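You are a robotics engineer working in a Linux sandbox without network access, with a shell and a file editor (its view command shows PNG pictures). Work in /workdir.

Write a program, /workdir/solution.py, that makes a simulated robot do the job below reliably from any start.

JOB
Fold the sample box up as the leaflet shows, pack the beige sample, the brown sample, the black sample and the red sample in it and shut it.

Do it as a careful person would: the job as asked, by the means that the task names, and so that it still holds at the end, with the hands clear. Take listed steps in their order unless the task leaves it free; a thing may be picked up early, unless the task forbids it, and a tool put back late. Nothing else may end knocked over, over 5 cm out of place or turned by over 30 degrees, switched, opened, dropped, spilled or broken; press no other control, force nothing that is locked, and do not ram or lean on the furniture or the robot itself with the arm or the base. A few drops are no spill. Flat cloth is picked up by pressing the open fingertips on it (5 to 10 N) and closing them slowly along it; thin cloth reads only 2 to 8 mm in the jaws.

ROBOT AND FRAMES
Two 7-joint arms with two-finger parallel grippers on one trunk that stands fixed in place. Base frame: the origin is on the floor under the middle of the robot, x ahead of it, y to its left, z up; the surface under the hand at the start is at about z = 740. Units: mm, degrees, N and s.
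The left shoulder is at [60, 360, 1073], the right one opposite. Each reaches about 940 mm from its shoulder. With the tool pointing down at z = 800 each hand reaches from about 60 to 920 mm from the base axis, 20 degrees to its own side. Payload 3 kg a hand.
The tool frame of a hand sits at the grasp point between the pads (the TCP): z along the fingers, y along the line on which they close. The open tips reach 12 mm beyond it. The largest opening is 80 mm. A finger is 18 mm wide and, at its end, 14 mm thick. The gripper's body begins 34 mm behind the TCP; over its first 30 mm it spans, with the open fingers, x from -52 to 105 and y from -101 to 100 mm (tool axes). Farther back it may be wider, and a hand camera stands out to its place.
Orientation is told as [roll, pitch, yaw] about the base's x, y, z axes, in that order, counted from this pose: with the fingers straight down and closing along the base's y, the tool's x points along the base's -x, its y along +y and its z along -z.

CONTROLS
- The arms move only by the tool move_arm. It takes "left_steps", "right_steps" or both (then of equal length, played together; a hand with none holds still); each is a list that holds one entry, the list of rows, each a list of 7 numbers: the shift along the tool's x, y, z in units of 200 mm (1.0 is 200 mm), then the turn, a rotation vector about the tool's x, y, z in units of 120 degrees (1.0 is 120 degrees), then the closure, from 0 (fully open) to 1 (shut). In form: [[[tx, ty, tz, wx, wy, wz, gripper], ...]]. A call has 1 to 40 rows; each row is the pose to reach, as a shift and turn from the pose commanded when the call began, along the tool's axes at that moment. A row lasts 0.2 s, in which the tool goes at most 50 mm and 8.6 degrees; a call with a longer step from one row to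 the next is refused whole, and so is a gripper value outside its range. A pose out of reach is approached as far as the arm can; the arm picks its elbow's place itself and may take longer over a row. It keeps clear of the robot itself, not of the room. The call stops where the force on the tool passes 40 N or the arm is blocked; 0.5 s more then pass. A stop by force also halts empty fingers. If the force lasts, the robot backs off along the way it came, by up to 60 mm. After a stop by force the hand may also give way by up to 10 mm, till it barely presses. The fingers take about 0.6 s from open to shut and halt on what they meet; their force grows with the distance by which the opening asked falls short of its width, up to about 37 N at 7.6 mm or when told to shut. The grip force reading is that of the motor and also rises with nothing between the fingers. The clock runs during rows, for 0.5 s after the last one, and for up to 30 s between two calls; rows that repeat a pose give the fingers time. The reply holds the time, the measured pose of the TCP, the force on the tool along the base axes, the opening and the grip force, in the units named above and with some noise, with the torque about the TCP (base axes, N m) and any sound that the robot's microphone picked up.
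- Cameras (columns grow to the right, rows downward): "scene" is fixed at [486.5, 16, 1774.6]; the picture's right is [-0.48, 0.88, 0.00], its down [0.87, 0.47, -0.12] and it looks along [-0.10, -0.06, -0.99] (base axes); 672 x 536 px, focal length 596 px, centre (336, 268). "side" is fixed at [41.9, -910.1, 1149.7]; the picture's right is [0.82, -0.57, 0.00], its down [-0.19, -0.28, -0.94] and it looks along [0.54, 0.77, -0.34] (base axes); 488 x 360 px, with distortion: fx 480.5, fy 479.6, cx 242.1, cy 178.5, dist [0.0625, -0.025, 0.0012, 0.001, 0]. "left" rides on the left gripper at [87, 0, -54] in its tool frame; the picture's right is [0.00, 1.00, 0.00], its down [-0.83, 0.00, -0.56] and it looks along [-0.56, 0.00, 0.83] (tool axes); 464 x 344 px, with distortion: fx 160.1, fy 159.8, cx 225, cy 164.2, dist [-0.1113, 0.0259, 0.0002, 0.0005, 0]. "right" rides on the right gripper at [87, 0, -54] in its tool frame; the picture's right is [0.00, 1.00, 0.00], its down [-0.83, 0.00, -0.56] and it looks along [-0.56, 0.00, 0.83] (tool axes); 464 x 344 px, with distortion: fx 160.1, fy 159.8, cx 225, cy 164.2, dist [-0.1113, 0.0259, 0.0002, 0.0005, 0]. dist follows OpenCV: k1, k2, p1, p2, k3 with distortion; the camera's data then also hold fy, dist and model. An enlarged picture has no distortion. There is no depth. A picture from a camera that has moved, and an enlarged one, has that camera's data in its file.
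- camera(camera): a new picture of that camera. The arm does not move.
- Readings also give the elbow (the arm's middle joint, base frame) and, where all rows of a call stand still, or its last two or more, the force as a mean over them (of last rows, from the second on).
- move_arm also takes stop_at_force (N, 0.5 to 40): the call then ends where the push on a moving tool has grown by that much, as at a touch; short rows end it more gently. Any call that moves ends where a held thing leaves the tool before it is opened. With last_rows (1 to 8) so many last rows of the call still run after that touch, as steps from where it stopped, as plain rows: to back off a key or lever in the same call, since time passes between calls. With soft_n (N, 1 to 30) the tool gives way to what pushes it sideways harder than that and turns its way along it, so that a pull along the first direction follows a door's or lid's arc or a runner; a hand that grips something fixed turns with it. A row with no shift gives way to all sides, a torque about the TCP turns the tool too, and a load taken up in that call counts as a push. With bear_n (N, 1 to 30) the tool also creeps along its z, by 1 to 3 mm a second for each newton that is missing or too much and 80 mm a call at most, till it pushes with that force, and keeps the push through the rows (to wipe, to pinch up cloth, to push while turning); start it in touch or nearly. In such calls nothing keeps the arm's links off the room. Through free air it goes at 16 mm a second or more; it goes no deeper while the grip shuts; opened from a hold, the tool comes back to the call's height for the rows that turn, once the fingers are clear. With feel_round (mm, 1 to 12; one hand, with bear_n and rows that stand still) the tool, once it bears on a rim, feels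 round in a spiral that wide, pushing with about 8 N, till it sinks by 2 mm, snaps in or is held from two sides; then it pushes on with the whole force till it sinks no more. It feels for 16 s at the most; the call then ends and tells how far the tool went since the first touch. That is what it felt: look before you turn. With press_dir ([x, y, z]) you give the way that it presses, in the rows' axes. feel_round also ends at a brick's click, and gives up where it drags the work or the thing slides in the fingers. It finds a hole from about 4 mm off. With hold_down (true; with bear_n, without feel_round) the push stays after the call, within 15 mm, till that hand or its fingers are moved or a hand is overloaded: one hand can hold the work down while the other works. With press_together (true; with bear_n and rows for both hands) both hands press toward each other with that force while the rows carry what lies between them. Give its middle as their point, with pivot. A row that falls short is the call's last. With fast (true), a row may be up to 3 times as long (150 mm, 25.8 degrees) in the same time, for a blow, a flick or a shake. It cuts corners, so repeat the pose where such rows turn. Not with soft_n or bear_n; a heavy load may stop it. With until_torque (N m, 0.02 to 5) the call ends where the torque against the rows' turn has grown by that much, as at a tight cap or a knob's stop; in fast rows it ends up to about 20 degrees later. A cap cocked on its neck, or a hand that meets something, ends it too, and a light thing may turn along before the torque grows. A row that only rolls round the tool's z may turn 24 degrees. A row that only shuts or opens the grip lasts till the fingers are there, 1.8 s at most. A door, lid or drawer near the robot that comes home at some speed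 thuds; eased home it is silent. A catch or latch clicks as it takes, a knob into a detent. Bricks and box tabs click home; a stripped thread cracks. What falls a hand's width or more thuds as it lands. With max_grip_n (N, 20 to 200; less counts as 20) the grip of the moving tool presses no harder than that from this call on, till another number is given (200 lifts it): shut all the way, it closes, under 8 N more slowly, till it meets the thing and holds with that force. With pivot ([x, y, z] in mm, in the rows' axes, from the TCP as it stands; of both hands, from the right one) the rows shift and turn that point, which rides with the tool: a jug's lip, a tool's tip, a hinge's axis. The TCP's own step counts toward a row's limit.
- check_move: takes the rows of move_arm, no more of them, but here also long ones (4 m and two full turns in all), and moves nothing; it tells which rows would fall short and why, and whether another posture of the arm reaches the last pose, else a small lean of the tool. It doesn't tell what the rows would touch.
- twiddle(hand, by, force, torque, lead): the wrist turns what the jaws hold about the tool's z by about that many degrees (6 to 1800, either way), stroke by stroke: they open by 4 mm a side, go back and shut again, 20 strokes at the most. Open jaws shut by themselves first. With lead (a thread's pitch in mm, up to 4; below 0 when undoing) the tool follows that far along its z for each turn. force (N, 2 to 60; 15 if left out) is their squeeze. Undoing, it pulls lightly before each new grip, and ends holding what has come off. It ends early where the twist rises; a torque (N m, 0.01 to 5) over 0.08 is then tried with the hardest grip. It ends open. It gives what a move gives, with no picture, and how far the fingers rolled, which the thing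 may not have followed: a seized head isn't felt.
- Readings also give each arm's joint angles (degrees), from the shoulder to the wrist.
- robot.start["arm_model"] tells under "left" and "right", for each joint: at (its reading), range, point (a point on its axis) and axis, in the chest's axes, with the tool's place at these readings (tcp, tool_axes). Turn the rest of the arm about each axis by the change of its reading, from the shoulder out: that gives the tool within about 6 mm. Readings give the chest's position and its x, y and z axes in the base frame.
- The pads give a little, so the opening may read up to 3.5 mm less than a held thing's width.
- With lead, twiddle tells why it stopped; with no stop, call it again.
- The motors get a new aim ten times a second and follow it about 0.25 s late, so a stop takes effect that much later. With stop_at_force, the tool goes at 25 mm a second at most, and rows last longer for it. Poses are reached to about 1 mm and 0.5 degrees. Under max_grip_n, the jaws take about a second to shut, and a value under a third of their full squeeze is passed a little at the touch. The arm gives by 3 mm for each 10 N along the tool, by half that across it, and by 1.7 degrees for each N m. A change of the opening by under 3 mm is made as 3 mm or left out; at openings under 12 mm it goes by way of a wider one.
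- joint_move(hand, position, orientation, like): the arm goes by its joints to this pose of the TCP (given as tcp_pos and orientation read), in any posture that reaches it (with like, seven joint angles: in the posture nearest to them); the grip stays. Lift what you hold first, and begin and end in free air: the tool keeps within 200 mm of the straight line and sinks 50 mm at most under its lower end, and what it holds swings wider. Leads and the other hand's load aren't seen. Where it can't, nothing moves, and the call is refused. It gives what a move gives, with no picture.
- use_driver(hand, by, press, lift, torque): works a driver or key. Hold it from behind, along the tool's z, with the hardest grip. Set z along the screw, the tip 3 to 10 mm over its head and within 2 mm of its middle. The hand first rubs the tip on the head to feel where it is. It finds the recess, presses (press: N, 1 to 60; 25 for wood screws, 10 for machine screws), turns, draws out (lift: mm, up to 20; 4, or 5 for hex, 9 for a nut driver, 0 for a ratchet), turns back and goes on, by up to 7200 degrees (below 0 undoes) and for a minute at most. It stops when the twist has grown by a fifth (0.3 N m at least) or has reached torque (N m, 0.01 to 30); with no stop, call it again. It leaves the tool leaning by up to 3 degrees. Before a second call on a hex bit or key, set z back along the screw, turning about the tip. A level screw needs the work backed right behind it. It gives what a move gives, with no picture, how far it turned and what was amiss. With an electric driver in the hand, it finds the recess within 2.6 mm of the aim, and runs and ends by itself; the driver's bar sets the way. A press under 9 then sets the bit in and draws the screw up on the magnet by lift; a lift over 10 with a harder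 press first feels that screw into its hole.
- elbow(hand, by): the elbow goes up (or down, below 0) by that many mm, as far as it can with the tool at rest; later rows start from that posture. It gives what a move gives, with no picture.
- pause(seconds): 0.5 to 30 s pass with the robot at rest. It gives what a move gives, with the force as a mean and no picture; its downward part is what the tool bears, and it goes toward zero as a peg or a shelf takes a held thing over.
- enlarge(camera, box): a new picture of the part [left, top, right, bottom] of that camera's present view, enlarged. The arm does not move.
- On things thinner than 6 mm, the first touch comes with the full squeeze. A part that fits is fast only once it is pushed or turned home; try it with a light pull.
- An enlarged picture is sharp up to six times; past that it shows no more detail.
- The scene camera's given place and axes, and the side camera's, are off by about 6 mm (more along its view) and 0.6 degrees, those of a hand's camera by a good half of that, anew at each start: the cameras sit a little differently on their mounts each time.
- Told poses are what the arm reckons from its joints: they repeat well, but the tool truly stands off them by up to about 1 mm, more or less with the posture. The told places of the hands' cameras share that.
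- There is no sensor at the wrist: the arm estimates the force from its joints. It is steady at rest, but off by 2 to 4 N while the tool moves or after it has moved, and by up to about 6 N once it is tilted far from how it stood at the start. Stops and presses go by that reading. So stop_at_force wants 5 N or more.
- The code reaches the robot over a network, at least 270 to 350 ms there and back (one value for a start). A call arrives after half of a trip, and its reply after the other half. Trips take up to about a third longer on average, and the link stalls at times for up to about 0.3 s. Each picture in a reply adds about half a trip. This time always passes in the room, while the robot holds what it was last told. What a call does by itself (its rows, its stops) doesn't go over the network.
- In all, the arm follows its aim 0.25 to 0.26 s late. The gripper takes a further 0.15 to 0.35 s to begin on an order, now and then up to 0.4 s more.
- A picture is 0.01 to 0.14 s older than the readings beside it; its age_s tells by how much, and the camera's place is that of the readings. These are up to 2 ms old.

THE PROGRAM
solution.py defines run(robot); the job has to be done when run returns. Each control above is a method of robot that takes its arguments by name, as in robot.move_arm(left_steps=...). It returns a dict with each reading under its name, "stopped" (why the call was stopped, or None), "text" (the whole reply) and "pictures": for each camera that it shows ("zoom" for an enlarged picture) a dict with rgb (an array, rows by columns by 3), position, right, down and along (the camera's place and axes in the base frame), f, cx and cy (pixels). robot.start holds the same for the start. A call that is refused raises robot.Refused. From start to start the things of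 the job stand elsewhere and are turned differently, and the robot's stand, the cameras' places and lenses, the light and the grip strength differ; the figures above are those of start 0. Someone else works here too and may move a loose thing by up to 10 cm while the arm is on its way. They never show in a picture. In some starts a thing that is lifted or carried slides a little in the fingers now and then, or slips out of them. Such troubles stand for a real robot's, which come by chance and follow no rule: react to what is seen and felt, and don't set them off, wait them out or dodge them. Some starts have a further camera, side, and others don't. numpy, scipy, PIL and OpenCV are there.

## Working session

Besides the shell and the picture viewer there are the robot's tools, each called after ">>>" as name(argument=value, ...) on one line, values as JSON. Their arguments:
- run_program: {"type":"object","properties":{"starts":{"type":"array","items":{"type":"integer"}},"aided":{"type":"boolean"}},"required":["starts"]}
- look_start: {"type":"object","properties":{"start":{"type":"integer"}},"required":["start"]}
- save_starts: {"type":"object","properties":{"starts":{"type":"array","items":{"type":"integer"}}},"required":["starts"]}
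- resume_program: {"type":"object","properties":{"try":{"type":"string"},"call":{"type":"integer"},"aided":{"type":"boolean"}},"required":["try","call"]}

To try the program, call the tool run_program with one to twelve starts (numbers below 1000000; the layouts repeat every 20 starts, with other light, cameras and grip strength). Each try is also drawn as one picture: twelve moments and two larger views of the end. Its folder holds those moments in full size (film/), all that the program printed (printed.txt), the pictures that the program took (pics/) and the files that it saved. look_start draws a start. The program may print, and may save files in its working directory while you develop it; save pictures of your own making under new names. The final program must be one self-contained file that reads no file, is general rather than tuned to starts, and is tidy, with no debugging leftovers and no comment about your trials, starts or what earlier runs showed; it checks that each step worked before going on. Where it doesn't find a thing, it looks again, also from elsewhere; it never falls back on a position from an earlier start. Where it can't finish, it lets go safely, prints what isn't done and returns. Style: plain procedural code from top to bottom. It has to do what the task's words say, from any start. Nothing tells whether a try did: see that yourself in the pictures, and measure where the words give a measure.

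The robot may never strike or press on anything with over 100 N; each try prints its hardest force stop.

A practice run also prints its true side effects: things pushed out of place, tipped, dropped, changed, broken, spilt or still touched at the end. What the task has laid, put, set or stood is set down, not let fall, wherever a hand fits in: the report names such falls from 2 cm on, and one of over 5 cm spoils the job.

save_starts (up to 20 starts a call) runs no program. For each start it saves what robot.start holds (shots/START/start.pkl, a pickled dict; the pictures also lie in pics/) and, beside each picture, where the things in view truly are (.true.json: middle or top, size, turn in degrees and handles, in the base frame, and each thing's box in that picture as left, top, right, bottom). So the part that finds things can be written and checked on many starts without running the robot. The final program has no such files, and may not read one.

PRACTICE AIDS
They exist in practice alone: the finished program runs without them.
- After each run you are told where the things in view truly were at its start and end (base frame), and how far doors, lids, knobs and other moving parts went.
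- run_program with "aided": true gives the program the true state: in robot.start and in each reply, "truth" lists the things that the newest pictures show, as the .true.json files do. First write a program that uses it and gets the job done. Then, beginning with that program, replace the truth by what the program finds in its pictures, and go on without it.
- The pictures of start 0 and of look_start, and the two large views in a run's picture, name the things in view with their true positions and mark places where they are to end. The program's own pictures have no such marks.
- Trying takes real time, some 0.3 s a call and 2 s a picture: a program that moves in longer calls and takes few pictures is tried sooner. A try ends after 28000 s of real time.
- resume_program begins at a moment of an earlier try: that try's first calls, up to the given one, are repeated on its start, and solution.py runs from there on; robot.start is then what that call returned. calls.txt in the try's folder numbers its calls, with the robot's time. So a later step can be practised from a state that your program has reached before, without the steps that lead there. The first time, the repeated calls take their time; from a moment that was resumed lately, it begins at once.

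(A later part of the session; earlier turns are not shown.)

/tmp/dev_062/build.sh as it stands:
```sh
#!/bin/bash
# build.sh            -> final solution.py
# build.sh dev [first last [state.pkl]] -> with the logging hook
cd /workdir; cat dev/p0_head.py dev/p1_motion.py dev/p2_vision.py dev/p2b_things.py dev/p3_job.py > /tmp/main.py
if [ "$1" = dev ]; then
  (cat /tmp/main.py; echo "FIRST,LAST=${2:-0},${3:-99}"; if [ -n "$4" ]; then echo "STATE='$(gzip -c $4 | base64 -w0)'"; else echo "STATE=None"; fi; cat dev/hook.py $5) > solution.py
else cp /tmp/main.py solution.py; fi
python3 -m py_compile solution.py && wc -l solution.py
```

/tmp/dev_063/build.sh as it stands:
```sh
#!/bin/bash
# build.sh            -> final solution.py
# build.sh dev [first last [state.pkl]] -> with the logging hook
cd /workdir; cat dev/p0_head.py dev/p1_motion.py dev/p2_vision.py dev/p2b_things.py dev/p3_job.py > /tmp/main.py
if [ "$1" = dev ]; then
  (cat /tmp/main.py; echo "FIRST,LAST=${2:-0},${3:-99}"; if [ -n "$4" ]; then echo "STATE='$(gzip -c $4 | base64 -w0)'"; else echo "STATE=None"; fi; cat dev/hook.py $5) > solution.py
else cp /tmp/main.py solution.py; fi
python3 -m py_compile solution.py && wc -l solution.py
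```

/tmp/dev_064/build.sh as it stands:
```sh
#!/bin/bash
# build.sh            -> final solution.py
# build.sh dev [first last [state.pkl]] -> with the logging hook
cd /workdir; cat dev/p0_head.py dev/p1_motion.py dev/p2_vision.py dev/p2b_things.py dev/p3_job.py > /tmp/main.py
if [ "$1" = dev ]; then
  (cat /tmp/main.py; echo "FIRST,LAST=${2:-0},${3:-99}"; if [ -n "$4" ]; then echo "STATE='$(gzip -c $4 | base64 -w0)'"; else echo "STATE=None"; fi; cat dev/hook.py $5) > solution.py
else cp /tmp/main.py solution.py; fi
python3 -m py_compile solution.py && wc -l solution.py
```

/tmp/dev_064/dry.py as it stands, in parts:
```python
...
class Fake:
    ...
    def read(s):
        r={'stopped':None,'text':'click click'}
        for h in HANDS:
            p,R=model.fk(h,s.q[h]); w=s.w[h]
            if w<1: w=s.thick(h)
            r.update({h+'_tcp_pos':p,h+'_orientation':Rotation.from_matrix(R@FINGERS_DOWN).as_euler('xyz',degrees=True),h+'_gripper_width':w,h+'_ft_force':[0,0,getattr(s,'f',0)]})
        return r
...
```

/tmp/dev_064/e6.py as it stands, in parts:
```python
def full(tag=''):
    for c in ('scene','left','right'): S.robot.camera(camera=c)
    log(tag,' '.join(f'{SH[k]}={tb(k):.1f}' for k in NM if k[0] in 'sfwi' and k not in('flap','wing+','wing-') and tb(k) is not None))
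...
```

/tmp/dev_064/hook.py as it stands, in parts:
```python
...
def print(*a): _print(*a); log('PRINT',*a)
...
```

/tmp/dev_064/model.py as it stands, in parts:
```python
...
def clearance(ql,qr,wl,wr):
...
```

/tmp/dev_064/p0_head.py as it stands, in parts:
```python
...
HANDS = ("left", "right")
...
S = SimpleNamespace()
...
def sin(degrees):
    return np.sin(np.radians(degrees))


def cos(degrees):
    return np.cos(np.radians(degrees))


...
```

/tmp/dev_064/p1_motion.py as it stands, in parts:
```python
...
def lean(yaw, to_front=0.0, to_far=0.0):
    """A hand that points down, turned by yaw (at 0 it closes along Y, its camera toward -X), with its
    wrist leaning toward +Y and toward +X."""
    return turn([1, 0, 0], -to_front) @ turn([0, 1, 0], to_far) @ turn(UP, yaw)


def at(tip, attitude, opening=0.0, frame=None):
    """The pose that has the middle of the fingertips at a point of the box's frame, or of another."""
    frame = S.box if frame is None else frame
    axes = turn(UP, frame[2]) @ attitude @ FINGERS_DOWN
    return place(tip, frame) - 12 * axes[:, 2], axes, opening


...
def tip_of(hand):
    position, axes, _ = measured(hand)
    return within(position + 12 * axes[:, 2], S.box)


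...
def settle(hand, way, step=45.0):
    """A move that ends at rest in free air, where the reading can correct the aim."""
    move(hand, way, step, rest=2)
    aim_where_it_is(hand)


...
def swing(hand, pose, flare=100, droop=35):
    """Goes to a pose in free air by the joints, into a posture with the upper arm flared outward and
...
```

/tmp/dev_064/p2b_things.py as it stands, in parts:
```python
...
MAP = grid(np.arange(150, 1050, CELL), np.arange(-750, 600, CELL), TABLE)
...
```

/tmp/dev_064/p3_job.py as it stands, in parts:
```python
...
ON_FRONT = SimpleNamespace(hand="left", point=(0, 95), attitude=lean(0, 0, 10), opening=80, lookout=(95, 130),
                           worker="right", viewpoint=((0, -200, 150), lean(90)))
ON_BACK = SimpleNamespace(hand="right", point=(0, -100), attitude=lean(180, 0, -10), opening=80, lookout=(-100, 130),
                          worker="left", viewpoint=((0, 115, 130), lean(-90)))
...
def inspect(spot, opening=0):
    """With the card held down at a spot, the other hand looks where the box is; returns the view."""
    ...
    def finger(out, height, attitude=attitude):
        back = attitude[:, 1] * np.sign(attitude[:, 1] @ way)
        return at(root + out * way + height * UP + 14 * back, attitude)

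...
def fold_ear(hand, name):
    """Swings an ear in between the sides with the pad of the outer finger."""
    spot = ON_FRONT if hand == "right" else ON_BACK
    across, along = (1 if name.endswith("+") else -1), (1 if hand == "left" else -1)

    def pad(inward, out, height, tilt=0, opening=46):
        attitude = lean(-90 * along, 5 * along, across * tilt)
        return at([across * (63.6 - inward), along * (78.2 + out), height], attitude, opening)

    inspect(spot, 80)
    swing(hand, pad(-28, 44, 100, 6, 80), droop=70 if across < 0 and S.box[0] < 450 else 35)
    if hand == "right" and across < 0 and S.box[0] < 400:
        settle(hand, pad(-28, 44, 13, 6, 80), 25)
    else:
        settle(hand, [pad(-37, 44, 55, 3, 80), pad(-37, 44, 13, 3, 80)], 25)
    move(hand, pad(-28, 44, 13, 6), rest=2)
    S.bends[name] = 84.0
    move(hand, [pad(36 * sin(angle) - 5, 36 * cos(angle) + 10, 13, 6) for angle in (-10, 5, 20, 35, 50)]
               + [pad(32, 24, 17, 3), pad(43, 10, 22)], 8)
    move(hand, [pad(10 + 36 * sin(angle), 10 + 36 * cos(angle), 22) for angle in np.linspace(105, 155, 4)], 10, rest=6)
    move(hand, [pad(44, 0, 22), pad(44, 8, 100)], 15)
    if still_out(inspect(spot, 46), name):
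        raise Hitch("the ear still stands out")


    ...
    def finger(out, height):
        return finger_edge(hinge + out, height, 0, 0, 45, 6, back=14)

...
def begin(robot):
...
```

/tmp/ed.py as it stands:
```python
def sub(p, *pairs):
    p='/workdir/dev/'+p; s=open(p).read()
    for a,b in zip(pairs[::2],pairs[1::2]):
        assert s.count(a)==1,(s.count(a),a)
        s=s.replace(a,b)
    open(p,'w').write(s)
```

```bash
cd /workdir && grep -n "out of reach\|falls short\|fell short" runs/06[1-3]_start*/log.txt | cut -c1-420 | head -20; cat dev/hook.py
```

```text
runs/062_start45/log.txt:141:[145] fold_ear:1060 289.9 R[-98.4 -122.6 70.9] F[0 -1 -1] w79.9 lF[0 -2 27] | right hand out of reach, approached as far as the arm can: row 2 (row 2: joint 4 at its end (1 is at the shoulder); short by 16.0 mm and 1.0 degrees)
runs/062_start45/log.txt:158:[159] fold_ear:1060 324.2 R[-98.2 -122.1 71. ] F[-1 0 0] w79.9 lF[-2 3 29] | right hand out of reach, approached as far as the arm can: row 2 (row 2: joint 4 at its end (1 is at the shoulder); short by 16.0 mm and 1.0 degrees)
runs/062_start45/log.txt:175:[173] fold_ear:1060 358.4 R[-97.6 -122.7 70.2] F[1 0 1] w79.9 lF[-2 2 27] | right hand out of reach, approached as far as the arm can: row 2 (row 2: joint 4 at its end (1 is at the shoulder); short by 16.0 mm and 1.0 degrees)
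runs/062_start45/log.txt:178:[175] withdraw:276 361.2 R[-78.6 -158.3 129.8] F[2 0 0] w79.9 lF[-3 4 27] | right hand out of reach, approached as far as the arm can: row 2 (row 2: the arm would meet the robot's body; short by 5.0 mm and 0.0 degrees)
runs/062_start45/log.txt:181:[178] withdraw:276 367.1 R[-78.7 -157.7 129.6] F[1 -1 0] w79.9 | right hand out of reach, approached as far as the arm can: row 2 (row 2: the arm would meet the robot's body; short by 44.0 mm and 0.0 degrees)
runs/062_start45/log.txt:193:[188] fold_ear:1060 392.2 R[-97.7 -122.1 70.6] F[1 -2 1] w79.9 lF[-1 2 28] | right hand out of reach, approached as far as the arm can: row 2 (row 2: joint 4 at its end (1 is at the shoulder); short by 16.0 mm and 1.0 degrees)
runs/062_start45/log.txt:210:[202] fold_ear:1060 427.9 R[-97.8 -122.4 70.5] F[0 -1 1] w79.9 lF[1 -2 27] | right hand out of reach, approached as far as the arm can: row 2 (row 2: joint 4 at its end (1 is at the shoulder); short by 16.0 mm and 1.0 degrees)
runs/062_start59/log.txt:254:[259] crease:1040 534.5 L[-117.8 -220.5 86.2] F[0 -1 2] w0.0 rF[2 0 29] | wN=91 tilt=38 box[1.6 2.4 -0. ] left hand out of reach, approached as far as the arm can: row 10 (row 10: the arm would meet the other arm; short by 13.0 mm and 0.0 degrees)
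runs/062_start59/log.txt:256:[260] withdraw:271 535.6 L[-118.1 -220.3 86.6] F[0 -2 2] w0.0 rF[2 0 28] | tilt=38 box[1.6 2.4 -0. ] left hand out of reach, approached as far as the arm can: row 1 (row 1: the arm would meet the other arm; short by 40.0 mm and 0.0 degrees)
runs/062_start59/log.txt:257:[261] withdraw:276 536.6 L[-118.1 -220.2 86.5] F[0 -2 2] w0.0 rF[2 0 28] | tilt=38 box[1.6 2.4 -0. ] left hand out of reach, approached as far as the arm can: row 1 (row 1: the arm would meet the other arm; short by 36.0 mm and 0.0 degrees)
runs/062_start59/log.txt:279:[283] crease:1040 589.2 L[-118.4 -220.2 88.4] F[1 0 1] w0.0 rF[1 -1 29] | wN=94 tilt=38 box[-0.1 2.2 0.1] left hand out of reach, approached as far as the arm can: row 10 (row 10: the arm would meet the other arm; short by 11.0 mm and 0.0 degrees)
# ======== development hook (not part of the final program)
import pickle,sys,gzip,base64,traceback,re
np.set_printoptions(precision=1,suppress=True,linewidth=250)
D=SimpleNamespace(n=0,truth={},things=[],views=0,last=None,saw=set())
NM={'side+':'left side','side-':'right side','front ear+':'left front ear','front ear-':'right front ear','back ear+':'left back ear','back ear-':'right back ear','front wall':'front wall','wall top':'wall top','inner wall':'inner wall','back wall':'back wall','lid':'lid','flap':'lid flap','wing+':'left lid wing','wing-':'right lid wing'}
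SH={'side+':'sF','side-':'sN','front ear+':'efF','front ear-':'efN','back ear+':'ebF','back ear-':'ebN','front wall':'fw','wall top':'top','inner wall':'in','back wall':'bw','lid':'lid','flap':'flap','wing+':'wF','wing-':'wN'}
def log(*a):
    with open('log.txt','a') as f: f.write(re.sub(r' +',' ',' '.join(map(str,a))).replace('[ ','[')+'\n')
_print=print
def print(*a): _print(*a); log('PRINT',*a)
def tb(k): return D.truth.get('sample box '+NM[k],{}).get('now')
def truebox():
    b=D.truth.get('sample box')
    if b is None: return None
    fr=np.array([*b['centre'][:2],wrap(b['yaw']-180)]); A=[(0,0)]; B=[b['centre'][:2]]
    flat=lambda *ks: all(abs(tb(k) or 0)<1 for k in ks)
    P={'side+':(86.6,0),'side-':(-86.6,0),'front wall':(0,81.6),'back wall':(0,-81.6)}
    up=b['centre'][2]>746
    if up: A,B,P=[],[],{'back wall':(0,-81.6)}
    if flat('back wall') or up: P['lid']=(0,-128.6)
    if flat('back wall','lid') or up: P['flap']=(0,-281.7)
    if flat('front wall') and not up: P['wall top']=(0,128.5)
    for k,p in P.items():
        t=D.truth.get('sample box '+NM[k])
        if t and t['name'] in D.saw: A.append(p); B.append(t['pivot'][:2])
    if up and len(A)<2: return None
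    if not up and (len(A)<4 or 'sample box' not in D.saw): return fr
    A,B=np.array(A,float),np.array(B,float); a,b=A-A.mean(0),B-B.mean(0); th=np.degrees(np.arctan2((a[:,0]*b[:,1]-a[:,1]*b[:,0]).sum(),(a*b).sum()))
    return np.r_[B.mean(0)-turn(UP,th)[:2,:2]@A.mean(0),th]
class Proxy:
    def __init__(s,r): s.r=r; s.start=r.start; s.Refused=r.Refused; s.note(r.start)
    def note(s,r):
        if r.get('truth'):
            D.things=r['truth']; D.saw={t['name'] for t in D.things}
            for t in r['truth']: D.truth[t['name']]=t
    def __getattr__(s,name):
        def call(**kw):
            st=[f for f in traceback.extract_stack()[:-1] if f.name not in('move','play','move_both','feel','settle','set_opening','look','swing','wait','<lambda>','lower','carry','push_through')][-1]
            try: r=getattr(s.r,name)(**kw)
            except s.Refused as e: log('REFUSED',name,st.name,e); raise
            D.n+=1; s.note(r)
            if name=='camera': D.last=r['pictures'][kw['camera']]; return r
            hs=[h for h in HANDS if h+'_steps' in kw or kw.get('hand')==h]
            o=f"[{D.n}] {st.name}:{st.lineno}{'' if name=='move_arm' else ' '+name[:5]} {r.get('clock')}"; Rz=turn(UP,S.box[2])
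            for h in hs:
                p,R,w=measured(h,r); o+=f" {h[0].upper()}{within(p+12*R[:,2],S.box)} F{np.round(np.array(r[h+'_ft_force'])@Rz).astype(int)} w{w}"
                if name=='joint_move': o+=f" q{np.round(r[h+'_joint angles']).astype(int)}"
            for h in HANDS:
                if h not in hs and (h in S.holds or not hs): o+=f" {h[0]}F{np.round(np.array(r[h+'_ft_force'])@Rz).astype(int)}"
            A={k:tb(k) for k in NM if tb(k) is not None}; old=getattr(D,'A',{})
            o+=' | '+' '.join(f'{SH[k]}={v:.0f}' for k,v in A.items() if abs(v-old.get(k,0))>1.5); D.A={k:v if abs(v-old.get(k,0))>1.5 else old.get(k,0) for k,v in A.items()}
            t=truebox()
            if 'sample box' in D.saw and D.truth['sample box']['centre'][2]>743: o+=' tilt=%.0f'%np.degrees(np.arcsin(min(1,(D.truth['sample box']['centre'][2]-741.3)/81.6)))
            if t is not None and 'sample box' in D.saw and np.abs(t-S.box).max()>1.5: o+=f' box{t-S.box}'
            extra=[l for l in r['text'].split('\n') if not l.startswith(('clock','left_','right_','chest','left joints','right joints','stops so far')) and l!=r['stopped'] and 'its own' not in l]
            sp=re.sub(r'stopped in row |the force on the tool |; the comm.*|\(the read.*?\)','',r['stopped'] or '').replace('changed by as much as was asked','touch')
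            log(o,('| '+sp) if sp else '',*extra)
            with open('joints.txt','a') as f: f.write(' '.join(map(str,[D.n]+[v for h in HANDS for k in ('_tcp_pos','_orientation','_joint angles','_elbow') for v in r[h+k]]))+'\n')
            return r
        return call
_look,_locate,_see,_fit=look,locate,see_samples,fit_box
def look(hand):
    v=_look(hand)
    with open('views.pkl','ab') as f: pickle.dump(dict(n=D.n,hand=hand,picture=D.last,reading={k:x for k,x in S.reading.items() if k not in('pictures','truth','text')},box=S.box.copy(),bends=dict(S.bends),springy=set(S.springy),error=dict(S.camera_error),tint=getattr(S,'tint',None),things=D.things,true=truebox(),true_bends={k:tb(k) for k in NM},by=traceback.extract_stack()[-3].name),f)
    return v
def fit_box(*a,**k):
    f=_fit(*a,**k); D.fits.append(f); return f
D.fits=[]
def locate(hand):
    D.fits=[]
    try: return _locate(hand)
    finally:
        t=truebox(); log(f'[{D.n}] LOC {hand[0]} {S.box} err',None if t is None else S.box-t,*[f'hits {f.hits} {f.share:.2f}' for f in D.fits])
_sr,_so,_cs=see_how_it_rests,still_out,card_seen
def see_how_it_rests():
    try: _sr()
    finally: t=truebox(); log('BEND floor %.1f bw %.1f'%(S.bends['floor'],S.bends['back wall']),'true',tb('back wall'),'z',D.truth['sample box']['centre'][2],S.box,None if t is None else S.box-t)
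def card_seen(v,P):
    px=project(v,P); t=pick(v.valid-cv2.dilate(silhouette(v,S.box,S.bends),np.ones((7,7))),px)>0.99; t&=room(S.to_edge,on_table(v.position,P))>0
    log('CARD',t.sum(),'%.2f'%pick(cardness(v),px)[t].mean() if t.any() else '-'); return _cs(v,P)
def still_out(v,n,*a):
    r=_so(v,n,*a)
    if r: log(f'OUT {n} true {tb(n)}')
    return r
def see_samples(*a):
    r=_see(*a); T=[t for t in D.things if t['name']=='sample']; o=[]
    for c in sorted(r):
        f=S.samples[c]; t=min(T,key=lambda t:np.linalg.norm(t['centre'][:2]-f[:2])) if T else None
        o.append(f'{c}{np.round(f).astype(int)}'+(f" e{np.r_[f[:2]-t['centre'][:2],wrap(f[2]-t['yaw'],-90,180)]}" if t and np.linalg.norm(t['centre'][:2]-f[:2])<40 else ''))
    log(f'[{D.n}] SEE',*o); return r
def staged(i,step):
    def go():
        log(f'==== stage {i} call {D.n}'); pickle.dump({k:v for k,v in vars(S).items() if k not in('robot','reading')},open(f'state{i}.pkl','wb'))
        if FIRST<=i<=LAST: step()
        if i==0 and FIRST==0: log('work',S.work,'cam',*[np.array2string(S.camera_error[h],precision=2) for h in HANDS])
        if i==LAST: raise StopIteration
    return go
STEPS=[(n,staged(i,s)) for i,(n,s) in enumerate(STEPS)]
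_begin,_run=begin,run
def begin(robot):
    _begin(robot)
    if STATE: vars(S).update(pickle.loads(gzip.decompress(base64.b64decode(STATE))))
    for h,sp in S.holds.items(): S.holds[h]=[o for o in (ON_FRONT,ON_BACK,ON_LID,ON_LID_END) if o.point[1]==(sp.y if hasattr(sp,'y') else sp.point[1])][0]
def run(robot):
    try: _run(Proxy(robot))
    except StopIteration: pickle.dump({k:v for k,v in vars(S).items() if k not in('robot','reading')},open(f'state{LAST+1}.pkl','wb')); log(f'==== stage {LAST+1} call {D.n}')
    except Exception: log(traceback.format_exc()); raise
```

```bash
cd /workdir && cat > solution.py <<'E'
def run(robot):
    print(robot.start["text"])
E
```

```text
(no output)
```

>>> resume_program(try="065_start145", call=195)

```text
start 145: the program ran to its end; ended at 383 s after 0 calls; force stops 2, the hardest at 40 N; side effects: sample box is still touched; sample box lid is still touched; picture: runs/066_start145/film.png
truly, at the start (base frame, mm): sample box middle [388.0, -197.0, 741.0], turned 174.0 degrees; sample middle [542.0, 206.0, 749.0], turned 38.0 degrees; sample box inside top [388.0, -199.0, 743.0], turned 174.0 degrees; sample middle [336.0, 262.0, 749.0], turned 175.0 degrees; sample middle [448.0, 137.0, 749.0], turned 74.0 degrees; sample middle [356.0, 118.0, 749.0], turned -160.0 degrees; sample box left side middle [498.0, -209.0, 741.0], turned to 0.0 degrees (shut 90.0, open 0.0); sample box left back ear middle [486.0, -313.0, 741.0], turned to 0.0 degrees (shut 90.0, open 0.0); leaflet middle [706.0, -83.0, 873.0], turned -83.0 degrees; sample box left front ear middle [509.0, -102.0, 741.0], turned to -0.0 degrees (shut 90.0, open 0.0); sample box back wall middle [377.0, -302.0, 741.0], turned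 to -0.0 degrees (shut 90.0, open 0.0); sample box inner wall middle [406.0, -39.0, 741.0], turned to 0.0 degrees (shut 90.0, open 0.0); sample box front wall middle [400.0, -92.0, 741.0], turned to -0.0 degrees (shut 90.0, open 0.0); sample box left lid wing middle [465.0, -415.0, 741.0], turned to 0.0 degrees (shut 90.0, open 0.0); sample box wall top middle [403.0, -66.0, 741.0], turned to -0.0 degrees (shut 90.0, open 0.0); sample box lid middle [366.0, -401.0, 741.0], turned to 0.0 degrees (shut 90.0, open 0.0)
truly, at the end (base frame, mm): sample box middle [362.0, -2.0, 741.0], turned -180.0 degrees; sample middle [600.0, 251.0, 749.0], turned 38.0 degrees; sample box inside top [362.0, -3.0, 743.0], turned -180.0 degrees; sample middle [451.0, 300.0, 749.0], turned -180.0 degrees; sample middle [551.0, 350.0, 749.0], turned 74.0 degrees; sample middle [660.0, 350.0, 749.0], turned -160.0 degrees; sample box back wall middle [363.0, -107.0, 741.0], turned to 0.0 degrees (shut 90.0, open 0.0); sample box right back ear middle [297.0, -82.0, 770.0], turned to 85.2 degrees (shut 90.0, open 0.0); sample box left back ear middle [428.0, -82.0, 770.0], turned to 84.7 degrees (shut 90.0, open 0.0); sample box right front ear middle [259.0, 103.0, 762.0], turned to -22.7 degrees (shut 90.0, open 0.0); sample box lid middle [364.0, -207.0, 741.0], turned to 0.0 degrees (shut 90.0, open 0.0); sample box right side middle [271.0, -2.0, 765.0], turned to 78.3 degrees (shut 90.0, open 0.0); sample box left side middle [453.0, -1.0, 765.0], turned to 78.4 degrees (shut 90.0, open 0.0); sample box wall top middle [361.0, 131.0, 742.0], turned to -0.4 degrees (shut 90.0, open 0.0); sample box front wall middle [361.0, 104.0, 742.0], turned to 0.1 degrees (shut 90.0, open 0.0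); sample box right lid wing middle [264.0, -211.0, 742.0], turned to 0.8 degrees (shut 90.0, open 0.0)
truly, parts that move: sample box left side turns from 90 (shut) to 0 (open) degrees: 0 at the start, 0 to 154.4 on the way, 78.4 at the end; sample box left back ear turns from 90 (shut) to 0 (open) degrees: 0 at the start, -57.9 to 156.6 on the way, 84.7 at the end; sample box left front ear turns from 90 (shut) to 0 (open) degrees: -0 at the start, -56.8 to 158.2 on the way, 85.6 at the end; sample box back wall turns from 90 (shut) to 0 (open) degrees: -0 at the start, -0 to 0.2 on the way, 0 at the end; sample box inner wall turns from 90 (shut) to 0 (open) degrees: 0 at the start, 0 to 0.5 on the way, 0.4 at the end; sample box front wall turns from 90 (shut) to 0 (open) degrees: -0 at the start, -0 to 0.3 on the way, 0.1 at the end; sample box left lid wing turns from 90 (shut) to 0 (open) degrees: 0 at the start, 0 to 1 on the way, 0.9 at the end; sample box wall top turns from 90 (shut) to 0 (open) degrees: -0 at the start, -0.4 to -0 on the way, -0.4 at the end
clock: 383.1
left_tcp_pos: [267.9, 120.6, 852.0]
left_orientation: [6.1, -5.0, -89.7]
left_ft_force: [-0.3, -1.0, 0.2]
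left_mean force: [-0.23, -0.82, 0.16]
left_torque: [0.14, -0.13, 0.02]
left_gripper_width: 79.9
left_grip_force: 0.1
left_joint angles: [89.7, -12.1, -54.6, 171.7, -51.7, 11.9, -4.0]
left_elbow: [126.9, 379.9, 1391.8]
right_tcp_pos: [362.1, -102.3, 756.4]
right_orientation: [0.0, 10.0, -179.6]
right_ft_force: [3.9, 1.7, 27.0]
right_mean force: [3.82, 1.75, 27.03]
right_still pressing with: 28
right_torque: [-0.17, 0.58, -0.16]
right_gripper_width: 79.9
right_grip_force: 0.0
right_joint angles: [-42.8, 61.6, 66.6, 148.2, -105.1, 56.3, -73.1]
right_elbow: [327.2, -504.0, 1195.1]
left joints allow a turn about the tool's z of: [40.0, -130.0]
chest position: [-0.2, 0.1, 1073.2]
chest axes: [[1.0, 0.0, 0.0003], [0.0, 1.0, -0.0001], [-0.0003, 0.0001, 1.0]]
stops so far: 2, the hardest at 40 N
```

```bash
cd /workdir && cp backup/solution_064.py solution.py
```

```text
(no output)
```

```bash
cd /workdir && cat dev/p0_head.py dev/p1_motion.py dev/p2_vision.py dev/p2b_things.py dev/p3_job.py > solution.py && cat >> solution.py <<'E'

def run(robot):
    begin(robot); S.box=np.array([362.,-2,0]); S.aim['left']=(*S.aim['left'][:2],80); S.aim['right']=(*S.aim['right'][:2],80)
    hand='left'; across=-1; along=1
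    def pad(inward, out, height, tilt=0, opening=46):
        attitude = lean(-90 * along, 5 * along, across * tilt)
        return at([across * (63.6 - inward), along * (78.2 + out), height], attitude, opening)
    def say(tag):
        r=S.reading
        print(tag, np.round(tip_of('left')), r['left_joint angles'], [l for l in r['text'].split('\n') if 'reach' in l])
    def go(tag,f,*a,**k):
        try: f(*a,**k)
        except Hitch as e: print('hitch',e)
        say(tag)
    go('old', settle, hand, [pad(-37, 44, 55, 3, 80), pad(-37, 44, 13, 3, 80)], 25)
    go('up', settle, hand, [pad(-20, 44, 110, 0, 80)], 25)
    for bx in (362,352):
      S.box[0]=bx
      for tilt,droop in ((-3,70),(-3,35),(0,50)):
        print('--',bx,tilt,droop)
        go('view', swing, hand, at((0, 115, 130), lean(-90), 80))
        go('swing', swing, hand, pad(-37, 44, 100, tilt, 80), droop=droop)
        go('down', settle, hand, [pad(-37, 44, 55, tilt, 80), pad(-37, 44, 13, 0, 80)], 25)
        go('in', settle, hand, pad(-28, 44, 13, 6, 80), 25)
        go('up', settle, hand, [pad(-37, 44, 13, 0, 80), pad(-37, 44, 55, tilt, 80),pad(-37, 44, 100, tilt, 80)], 25)
E
```

```text
(no output)
```

>>> resume_program(try="065_start145", call=195)

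```text
start 145: the program ran to its end; ended at 473 s after 41 calls; force stops 1, the hardest at 46 N; side effects: sample box is still touched; sample box lid is still touched; sample box right back ear is still touched; picture: runs/067_start145/film.png
truly, at the start (base frame, mm): sample box middle [388.0, -197.0, 741.0], turned 174.0 degrees; sample middle [542.0, 206.0, 749.0], turned 38.0 degrees; sample box inside top [388.0, -199.0, 743.0], turned 174.0 degrees; sample middle [336.0, 262.0, 749.0], turned 175.0 degrees; sample middle [448.0, 137.0, 749.0], turned 74.0 degrees; sample middle [356.0, 118.0, 749.0], turned -160.0 degrees; sample box left side middle [498.0, -209.0, 741.0], turned to 0.0 degrees (shut 90.0, open 0.0); sample box left back ear middle [486.0, -313.0, 741.0], turned to 0.0 degrees (shut 90.0, open 0.0); leaflet middle [706.0, -83.0, 873.0], turned -83.0 degrees; sample box left front ear middle [509.0, -102.0, 741.0], turned to -0.0 degrees (shut 90.0, open 0.0); sample box back wall middle [377.0, -302.0, 741.0], turned to -0.0 degrees (shut 90.0, open 0.0); sample box inner wall middle [406.0, -39.0, 741.0], turned to 0.0 degrees (shut 90.0, open 0.0); sample box front wall middle [400.0, -92.0, 741.0], turned to -0.0 degrees (shut 90.0, open 0.0); sample box left lid wing middle [465.0, -415.0, 741.0], turned to 0.0 degrees (shut 90.0, open 0.0); sample box wall top middle [403.0, -66.0, 741.0], turned to -0.0 degrees (shut 90.0, open 0.0); sample box lid middle [366.0, -401.0, 741.0], turned to 0.0 degrees (shut 90.0, open 0.0)
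truly, at the end (base frame, mm): sample box middle [358.0, -1.0, 741.0], turned -177.0 degrees; sample middle [600.0, 251.0, 749.0], turned 38.0 degrees; sample box inside top [358.0, -3.0, 743.0], turned -177.0 degrees; sample middle [451.0, 300.0, 749.0], turned -180.0 degrees; sample middle [551.0, 350.0, 749.0], turned 74.0 degrees; sample middle [660.0, 350.0, 749.0], turned -160.0 degrees; sample box back wall middle [363.0, -106.0, 741.0], turned to -0.0 degrees (shut 90.0, open 0.0); sample box right back ear middle [295.0, -86.0, 770.0], turned to 80.9 degrees (shut 90.0, open 0.0); sample box left back ear middle [427.0, -79.0, 770.0], turned to 84.5 degrees (shut 90.0, open 0.0); sample box right front ear middle [253.0, 100.0, 762.0], turned to -17.8 degrees (shut 90.0, open 0.0); sample box lid middle [367.0, -206.0, 741.0], turned to 0.0 degrees (shut 90.0, open 0.0); sample box right side middle [266.0, -5.0, 765.0], turned to 76.9 degrees (shut 90.0, open 0.0); sample box left side middle [449.0, 3.0, 765.0], turned to 78.4 degrees (shut 90.0, open 0.0); sample box right lid wing middle [267.0, -214.0, 742.0], turned to 0.8 degrees (shut 90.0, open 0.0); sample box left lid wing middle [467.0, -205.0, 742.0], turned to 0.8 degrees (shut 90.0, open 0.0); sample box wall top middle [352.0, 131.0, 742.0], turned to -0.4 degrees (shut 90.0, open 0.0)
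truly, parts that move: sample box left side turns from 90 (shut) to 0 (open) degrees: 0 at the start, 0 to 78.4 on the way, 78.4 at the end; sample box left back ear turns from 90 (shut) to 0 (open) degrees: 0 at the start, 0 to 84.7 on the way, 84.5 at the end; sample box left front ear turns from 90 (shut) to 0 (open) degrees: -0 at the start, -0 to 85.6 on the way, 85.5 at the end; sample box back wall turns from 90 (shut) to 0 (open) degrees: -0 at the start, -0 to -0 on the way, -0 at the end; sample box inner wall turns from 90 (shut) to 0 (open) degrees: 0 at the start, 0 to 0.4 on the way, 0.4 at the end; sample box front wall turns from 90 (shut) to 0 (open) degrees: -0 at the start, -0 to 0.1 on the way, 0.1 at the end; sample box left lid wing turns from 90 (shut) to 0 (open) degrees: 0 at the start, 0 to 0.8 on the way, 0.8 at the end; sample box wall top turns from 90 (shut) to 0 (open) degrees: -0 at the start, -0.4 to -0 on the way, -0.4 at the end
; short by 16.0 mm and 1.0 degrees)']
up [-84. 122. 110.] [95.6, -17.9, -61.6, 170.2, -37.9, 19.1, -19.2] []
-- 362 -3 70
view [  0. 115. 130.] [-60.9, 43.7, 91.7, 152.6, -63.0, 50.7, -7.4] []
swing [-101.  123.  100.] [26.3, -10.8, 29.3, 171.2, 34.0, 19.0, -67.2] []
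down [-100.  122.   13.] [28.0, 17.3, 27.3, 167.6, 34.3, -8.4, -70.2] []
in [-92. 122.  12.] [34.4, 19.8, 24.0, 168.0, 37.2, -17.2, -69.5] []
up [-101.  123.  100.] [27.2, -10.7, 28.4, 171.4, 33.7, 18.5, -67.1] []
-- 362 -3 35
view [  0. 115. 131.] [-60.9, 43.7, 91.7, 152.6, -62.9, 50.9, -7.4] []
swing [-101.  123.  100.] [48.7, -9.9, 3.2, 172.2, 21.2, 16.6, -58.4] []
down [-101.  122.   13.] [40.1, 18.2, 22.9, 159.4, 81.5, -4.4, -110.3] []
in [-92. 122.  13.] [67.6, 20.8, -2.8, 150.7, 122.6, -3.0, -147.2] []
up [-100.  123.  100.] [54.7, -9.9, -4.0, 172.5, 18.3, 15.9, -56.9] []
-- 362 0 50
view [ -0. 115. 131.] [-61.0, 43.7, 91.8, 152.7, -63.1, 50.6, -7.2] []
swing [-101.  122.  100.] [47.3, -10.2, 5.6, 173.6, 17.8, 13.2, -54.4] []
down [-100.  123.   13.] [40.6, 18.4, 22.5, 159.2, 83.0, -4.6, -111.4] []
in [-92. 122.  13.] [66.7, 20.7, -2.3, 150.9, 122.1, -2.5, -147.1] []
up [-101.  122.  100.] [45.2, -10.1, 8.2, 173.6, 18.6, 13.2, -54.8] []
-- 352 -3 70
view [ -1. 116. 130.] [-61.8, 44.1, 92.9, 154.1, -63.6, 51.0, -6.1] []
hitch stopped (left hand): the force on the tool passed its limit at 46 N (the readings are from after the stop); the commanded pose is now the measured one
swing [-135.  103.   61.] [-28.6, 12.7, 75.6, 164.0, 11.9, 27.3, -63.8] []
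down [-104.  124.   11.] [34.5, 15.8, 13.9, 170.6, 0.9, -8.4, -42.6] []
in [-91. 122.  13.] [50.8, 17.4, 3.2, 171.2, 10.1, -16.4, -46.1] []
up [-101.  123.  101.] [-84.2, 17.2, 121.3, 172.9, -29.5, 17.5, -23.7] []
-- 352 -3 35
view [ -0. 115. 130.] [-61.8, 44.1, 92.8, 154.0, -63.5, 51.1, -6.2] []
swing [-101.  122.  100.] [49.3, -11.0, 4.4, 173.3, 22.6, 16.5, -58.2] []
down [-101.  122.   13.] [44.7, 18.1, 20.6, 158.6, 90.2, -4.0, -116.4] []
in [-92. 122.  13.] [71.8, 20.8, -6.1, 150.7, 129.5, -2.0, -153.2] []
up [-100.  122.  100.] [51.7, -10.7, 1.2, 173.2, 20.1, 16.5, -56.3] []
-- 352 0 50
view [  0. 116. 131.] [-62.1, 43.9, 93.0, 154.1, -63.3, 50.6, -6.4] []
swing [-101.  123.  100.] [15.5, -13.7, 46.9, 172.4, 44.6, 17.6, -71.2] []
down [-100.  122.   14.] [31.8, 16.0, 20.2, 170.4, 14.1, -9.8, -52.8] []
in [-92. 122.  12.] [44.1, 18.0, 12.5, 170.5, 21.4, -16.6, -54.7] []
up [-101.  123.  100.] [0.1, -19.3, 65.5, 170.8, 58.7, 23.1, -80.4] []
```

```bash
cd /workdir && cp backup/solution_064.py solution.py
```

```text
(no output)
```

```bash
cd /workdir && head -3 runs/067_start145/printed.txt | cut -c1-300; cat > /tmp/ear.py <<'E'
import sys; sys.argv=sys.argv[:1]
exec(open('/workdir/dev/dry.py').read().split("if __name__")[0])
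def trial(hand,x,y,variant):
    F=Fake(); begin(F); S.box=np.array([x,y,0.]); S.work=S.box.copy(); S.to_leaflet=S.to_edge=np.full(MAP.shape[:2],500.)
    spot = ON_FRONT if hand == "right" else ON_BACK
    across, along = -1, (1 if hand == "left" else -1)
    def pad(inward, out, height, tilt=0, opening=46, front=5):
        return at([across * (63.6 - inward), along * (78.2 + out), height], lean(-90 * along, front * along, across * tilt), opening)
    inspect(spot,80); F.worst={}; out=[]; W={}
    def note(err=0,hs=HANDS):
        q=F.q[hand]; c=model.clearance(F.q['left'],F.q['right'],F.w['left'],F.w['right'])
        W['err']=max(W.get('err',0),err); W['q4']=max(W.get('q4',0),q[3]); W['q6']=min(W.get('q6',99),q[5]); W['gap']=min(W.get('gap',99),c[0])
    F.note=note
    def leg(name,f,*a,**k):
        W.clear(); f(*a,**k); out.append(f"{name}: "+' '.join(f'{k}={v:.0f}' for k,v in W.items())+f' {F.q[hand].round()}')
    if variant[0]=='c':
        t=variant[1]
        leg('app',settle,hand,[pad(-37,44,100,t,80),pad(-37,44,55,t,80),pad(-37,44,13,variant[2],80)],25)
    leg('in',move,hand, pad(-28, 44, 13, 6), rest=2)
    leg('arc',move,hand, [pad(36 * sin(angle) - 5, 36 * cos(angle) + 10, 13, 6) for angle in (-10, 5, 20, 35, 50)] + [pad(32, 24, 17, 3), pad(43, 10, 22)], 8)
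    print(hand,x,y,variant); [print('   ',o) for o in out]
for x,y in ((350,0),(360,0),(380,-8),(400,-16),(440,-20)):
    for hand in HANDS:
        for v in (('c',-4,0),): trial(hand,x,y,v)
E
python3 /tmp/ear.py
```

```text
hitch the left hand does not reach
old [-98. 122.  71.] [108.5, -1.5, -65.7, 173.6, -21.6, 0.9, -25.5] ['left hand out of reach, approached as far as the arm can: row 2 (row 2: joint 4 at its end (1 is at the shoulder); short by 16.0 mm and 1.0 degrees)']
up [-84. 122. 110.] [95.6, -17.9, -61.6, 170.2, -37.9, 19.1, -19.2] []
left 350 0 ('c', -4, 0)
    app: err=0 q4=168 q6=34 gap=70 [ -41.   45.   62.  161. -101.   34.   25.]
    in: err=0 q4=161 q6=36 gap=81 [ -39.   43.   63.  161. -108.   36.   33.]
    arc: err=0 q4=161 q6=35 gap=39 [-37.  47.  63. 150. -87.  36.  11.]
right 350 0 ('c', -4, 0)
    app: err=0 q4=168 q6=32 gap=90 [ -39.   43.   61.  161. -100.   32.   25.]
    in: err=0 q4=161 q6=34 gap=91 [ -38.   41.   62.  161. -108.   34.   34.]
    arc: err=0 q4=160 q6=33 gap=34 [-36.  45.  61. 150. -86.  34.  11.]
left 360 0 ('c', -4, 0)
    app: err=0 q4=166 q6=34 gap=70 [ -41.   45.   62.  160. -100.   34.   23.]
    in: err=0 q4=160 q6=36 gap=81 [ -40.   43.   62.  160. -108.   36.   31.]
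    arc: err=0 q4=160 q6=34 gap=39 [-38.  47.  62. 149. -86.  36.   9.]
right 360 0 ('c', -4, 0)
    app: err=0 q4=166 q6=32 gap=90 [-39.  43.  61. 160. -99.  32.  23.]
    in: err=0 q4=160 q6=34 gap=91 [ -38.   41.   61.  160. -107.   34.   32.]
    arc: err=0 q4=159 q6=32 gap=34 [-36.  46.  61. 149. -85.  34.   9.]
left 380 -8 ('c', -4, 0)
    app: err=0 q4=163 q6=34 gap=70 [-39.  45.  61. 157. -96.  34.  20.]
    in: err=0 q4=157 q6=35 gap=81 [ -38.   43.   61.  157. -105.   35.   28.]
    arc: err=0 q4=157 q6=34 gap=39 [-36.  48.  62. 146. -84.  36.   7.]
right 380 -8 ('c', -4, 0)
    app: err=0 q4=165 q6=32 gap=90 [-42.  43.  61. 159. -97.  32.  18.]
    in: err=0 q4=159 q6=33 gap=91 [ -41.   42.   61.  159. -106.   33.   28.]
    arc: err=0 q4=158 q6=32 gap=34 [-38.  46.  61. 148. -84.  35.   5.]
left 400 -16 ('c', -4, 0)
    app: err=0 q4=160 q6=34 gap=70 [-38.  45.  61. 154. -93.  34.  16.]
    in: err=0 q4=154 q6=34 gap=81 [ -36.   43.   60.  154. -102.   34.   25.]
    arc: err=0 q4=154 q6=33 gap=39 [-34.  49.  61. 143. -82.  37.   4.]
right 400 -16 ('c', -4, 0)
    app: err=0 q4=163 q6=32 gap=90 [-44.  44.  61. 158. -96.  32.  14.]
    in: err=0 q4=157 q6=33 gap=91 [ -43.   42.   61.  157. -105.   33.   23.]
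    arc: err=0 q4=157 q6=32 gap=34 [-40.  48.  61. 146. -83.  36.   2.]
left 440 -20 ('c', -4, 0)
    app: err=0 q4=154 q6=34 gap=70 [-38.  47.  60. 150. -89.  34.   9.]
    in: err=0 q4=150 q6=33 gap=81 [-36.  44.  59. 150. -98.  33.  18.]
    arc: err=0 q4=149 q6=33 gap=39 [-33.  51.  60. 137. -78.  39.  -2.]
right 440 -20 ('c', -4, 0)
    app: err=0 q4=158 q6=33 gap=90 [-46.  45.  60. 153. -91.  33.   6.]
    in: err=0 q4=153 q6=32 gap=91 [ -44.   43.   59.  153. -101.   32.   15.]
    arc: err=0 q4=153 q6=32 gap=34 [-40.  50.  61. 141. -80.  38.  -5.]
```

```bash
cd /workdir && cat dev/p0_head.py dev/p1_motion.py dev/p2_vision.py dev/p2b_things.py dev/p3_job.py > solution.py && cat >> solution.py <<'E'

def run(robot):
    begin(robot); S.box=np.array([362.,-2,0]); S.aim['left']=(*S.aim['left'][:2],80); S.aim['right']=(*S.aim['right'][:2],80)
    hand='left'; across=-1; along=1
    def pad(inward, out, height, tilt=0, opening=46):
        attitude = lean(-90 * along, 5 * along, across * tilt)
        return at([across * (63.6 - inward), along * (78.2 + out), height], attitude, opening)
    def say(tag):
        r=S.reading
        print(tag, np.round(tip_of('left')), r['left_joint angles'], r['clock'], [l[40:] for l in r['text'].split('\n') if 'reach' in l])
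    def go(tag,f,*a,**k):
        try: f(*a,**k)
        except Hitch as e: print('hitch',e)
        say(tag)
    go('up', settle, hand, [pad(-20, 44, 110, 0, 80)], 25)
    for bx in (362,348):
        S.box[0]=bx
        print('--',bx)
        go('view', swing, hand, at((0, 115, 130), lean(-90), 80))
        go('over', settle, hand, pad(-37, 44, 100, -4, 80), 25)
        go('down', settle, hand, [pad(-37, 44, 55, -4, 80), pad(-37, 44, 13, 0, 80)], 25)
        go('in', settle, hand, pad(-28, 44, 13, 6, 80), 25)
        go('up', settle, hand, [pad(-37, 44, 13, 0, 80), pad(-37, 44, 55, -4, 80),pad(-37, 44, 100, -4, 80)], 25)
    S.box[0]=362
    go('view', swing, hand, at((0, 115, 130), lean(-90), 80))
    go('down', settle, hand, [pad(-37, 44, 100, -4, 80), pad(-37, 44, 55, -4, 80), pad(-37, 44, 13, 0, 80)], 25)
    go('a', move, hand, pad(-28, 44, 13, 6), rest=2)
    go('b', move, hand, [pad(36 * sin(angle) - 5, 36 * cos(angle) + 10, 13, 6) for angle in (-10, 5, 20, 35, 50)] + [pad(32, 24, 17, 3), pad(43, 10, 22)], 8)
    go('c', move, hand, [pad(10 + 36 * sin(angle), 10 + 36 * cos(angle), 22) for angle in np.linspace(105, 155, 4)], 10, rest=6)
    go('d', move, hand, [pad(44, 0, 22), pad(44, 8, 100)], 15)
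E
```

```text
(no output)
```

>>> resume_program(try="065_start145", call=195)

```text
start 145: the program ran to its end; ended at 432 s after 17 calls; force stops 0; side effects: sample box is still touched; sample box lid is still touched; picture: runs/068_start145/film.png
truly, at the start (base frame, mm): sample box middle [388.0, -197.0, 741.0], turned 174.0 degrees; sample middle [542.0, 206.0, 749.0], turned 38.0 degrees; sample box inside top [388.0, -199.0, 743.0], turned 174.0 degrees; sample middle [336.0, 262.0, 749.0], turned 175.0 degrees; sample middle [448.0, 137.0, 749.0], turned 74.0 degrees; sample middle [356.0, 118.0, 749.0], turned -160.0 degrees; sample box left side middle [498.0, -209.0, 741.0], turned to 0.0 degrees (shut 90.0, open 0.0); sample box left back ear middle [486.0, -313.0, 741.0], turned to 0.0 degrees (shut 90.0, open 0.0); leaflet middle [706.0, -83.0, 873.0], turned -83.0 degrees; sample box left front ear middle [509.0, -102.0, 741.0], turned to -0.0 degrees (shut 90.0, open 0.0); sample box back wall middle [377.0, -302.0, 741.0], turned to -0.0 degrees (shut 90.0, open 0.0); sample box inner wall middle [406.0, -39.0, 741.0], turned to 0.0 degrees (shut 90.0, open 0.0); sample box front wall middle [400.0, -92.0, 741.0], turned to -0.0 degrees (shut 90.0, open 0.0); sample box left lid wing middle [465.0, -415.0, 741.0], turned to 0.0 degrees (shut 90.0, open 0.0); sample box wall top middle [403.0, -66.0, 741.0], turned to -0.0 degrees (shut 90.0, open 0.0); sample box lid middle [366.0, -401.0, 741.0], turned to 0.0 degrees (shut 90.0, open 0.0)
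truly, at the end (base frame, mm): sample box middle [362.0, -2.0, 741.0], turned -180.0 degrees; sample middle [600.0, 251.0, 749.0], turned 38.0 degrees; sample box inside top [362.0, -3.0, 743.0], turned -180.0 degrees; sample middle [451.0, 300.0, 749.0], turned -180.0 degrees; sample middle [551.0, 350.0, 749.0], turned 74.0 degrees; sample middle [660.0, 350.0, 749.0], turned -160.0 degrees; sample box back wall middle [363.0, -107.0, 741.0], turned to 0.0 degrees (shut 90.0, open 0.0); sample box right back ear middle [296.0, -82.0, 771.0], turned to 85.2 degrees (shut 90.0, open 0.0); sample box left back ear middle [428.0, -82.0, 770.0], turned to 84.6 degrees (shut 90.0, open 0.0); sample box right front ear middle [297.0, 80.0, 771.0], turned to 83.1 degrees (shut 90.0, open 0.0); sample box lid middle [364.0, -207.0, 741.0], turned to 0.0 degrees (shut 90.0, open 0.0); sample box front wall middle [361.0, 104.0, 742.0], turned to 0.1 degrees (shut 90.0, open 0.0); sample box left front ear middle [424.0, 79.0, 770.0], turned to 85.6 degrees (shut 90.0, open 0.0); sample box wall top middle [361.0, 131.0, 742.0], turned to -0.4 degrees (shut 90.0, open 0.0); sample box inner wall middle [361.0, 157.0, 742.0], turned to 0.4 degrees (shut 90.0, open 0.0); sample box right side middle [270.0, -2.0, 764.0], turned to 75.6 degrees (shut 90.0, open 0.0)
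truly, parts that move: sample box left side turns from 90 (shut) to 0 (open) degrees: 0 at the start, 0 to 78.4 on the way, 78.4 at the end; sample box left back ear turns from 90 (shut) to 0 (open) degrees: 0 at the start, 0 to 84.7 on the way, 84.6 at the end; sample box left front ear turns from 90 (shut) to 0 (open) degrees: -0 at the start, -0 to 85.6 on the way, 85.6 at the end; sample box back wall turns from 90 (shut) to 0 (open) degrees: -0 at the start, -0 to -0 on the way, 0 at the end; sample box inner wall turns from 90 (shut) to 0 (open) degrees: 0 at the start, 0 to 0.4 on the way, 0.4 at the end; sample box front wall turns from 90 (shut) to 0 (open) degrees: -0 at the start, -0 to 0.1 on the way, 0.1 at the end; sample box left lid wing turns from 90 (shut) to 0 (open) degrees: 0 at the start, 0 to 0.8 on the way, 0.8 at the end; sample box wall top turns from 90 (shut) to 0 (open) degrees: -0 at the start, -0.4 to -0 on the way, -0.4 at the end
up [-84. 122. 110.] [96.7, -18.5, -62.8, 170.0, -38.5, 19.9, -18.9] 384.5 []
-- 362
view [ -0. 115. 130.] [-61.1, 43.7, 91.8, 152.8, -63.5, 50.5, -7.0] 390.2 []
over [-101.  123.  100.] [-70.0, 26.2, 100.5, 168.8, -49.2, 26.0, -11.8] 393.0 []
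down [-100.  122.   13.] [39.1, 18.6, -7.6, 160.4, -76.9, -6.7, 18.8] 395.8 []
in [-91. 122.  13.] [29.8, 19.6, 3.7, 152.8, -116.0, 0.2, 59.5] 397.6 []
up [-101.  122.  100.] [-74.1, 20.8, 107.3, 170.0, -39.6, 21.6, -18.3] 400.6 []
-- 348
view [ -0. 115. 130.] [-62.2, 44.2, 93.3, 154.7, -64.0, 50.8, -5.6] 402.3 []
over [-101.  122.  101.] [-73.1, 24.1, 105.8, 170.9, -46.2, 23.6, -11.7] 405.2 []
down [-100.  122.   13.] [45.7, 16.2, -5.0, 169.4, -31.6, -10.2, -17.7] 407.9 []
in [-92. 122.  13.] [69.1, 18.4, -20.9, 171.2, -17.4, -17.0, -23.2] 409.3 []
up [-100.  122.  100.] [6.3, -15.9, 54.9, 170.4, 50.4, 24.9, -77.3] 412.6 []
view [  0. 115. 130.] [-60.8, 43.8, 91.6, 152.6, -63.2, 50.8, -7.1] 416.3 []
down [-101.  123.   14.] [34.9, 18.6, -3.8, 160.0, -79.2, -5.7, 20.2] 420.5 []
a [-92. 122.  13.] [24.8, 19.5, 8.3, 153.6, -114.2, 2.0, 56.9] 422.1 []
b [-20.  89.  22.] [6.0, 21.7, 25.4, 153.2, -49.6, 6.8, -10.7] 426.2 []
c [-38.  56.  22.] [10.6, 22.7, 26.3, 151.5, -48.6, 7.7, -6.4] 429.6 []
d [-19.  87. 100.] [-37.8, 6.2, 77.9, 159.5, -8.0, 16.1, -42.1] 432.1 []
```

```bash
cd /workdir && cp backup/solution_064.py solution.py; tail -c 1500 runs/064_start125/calls.txt | head -0; grep -n "near wing" -B0 runs/06[23]_start*/log.txt | cut -c1-200
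```

```text
runs/062_start59/log.txt:255:PRINT fold the near wing: the left hand does not reach
```

```bash
cd /workdir && python3 - <<'E'
exec(open('/tmp/ed.py').read())
sub('p3_job.py','''    swing(hand, pad(-28, 44, 100, 6, 80), droop=70 if across < 0 and S.box[0] < 450 else 35)
    if hand == "right" and across < 0 and S.box[0] < 400:
        settle(hand, pad(-28, 44, 13, 6, 80), 25)
    else:
        settle(hand, [pad(-37, 44, 55, 3, 80), pad(-37, 44, 13, 3, 80)], 25)
''','''    if across < 0 and S.box[0] < 450:
        settle(hand, [pad(-37, 44, height, tilt, 80) for height, tilt in ((100, -4), (55, -4), (13, 0))], 25)
    else:
        swing(hand, pad(-28, 44, 100, 6, 80))
        settle(hand, [pad(-37, 44, 55, 3, 80), pad(-37, 44, 13, 3, 80)], 25)
''','''    """Swings an ear in between the sides with the pad of the outer finger."""''','''    """Swings an ear in between the sides with the pad of the outer finger.  Close to the shoulder, the hand
    comes down with its wrist leaning away from there."""''')
E
dev/build.sh dev
```

```text
1583 solution.py
```

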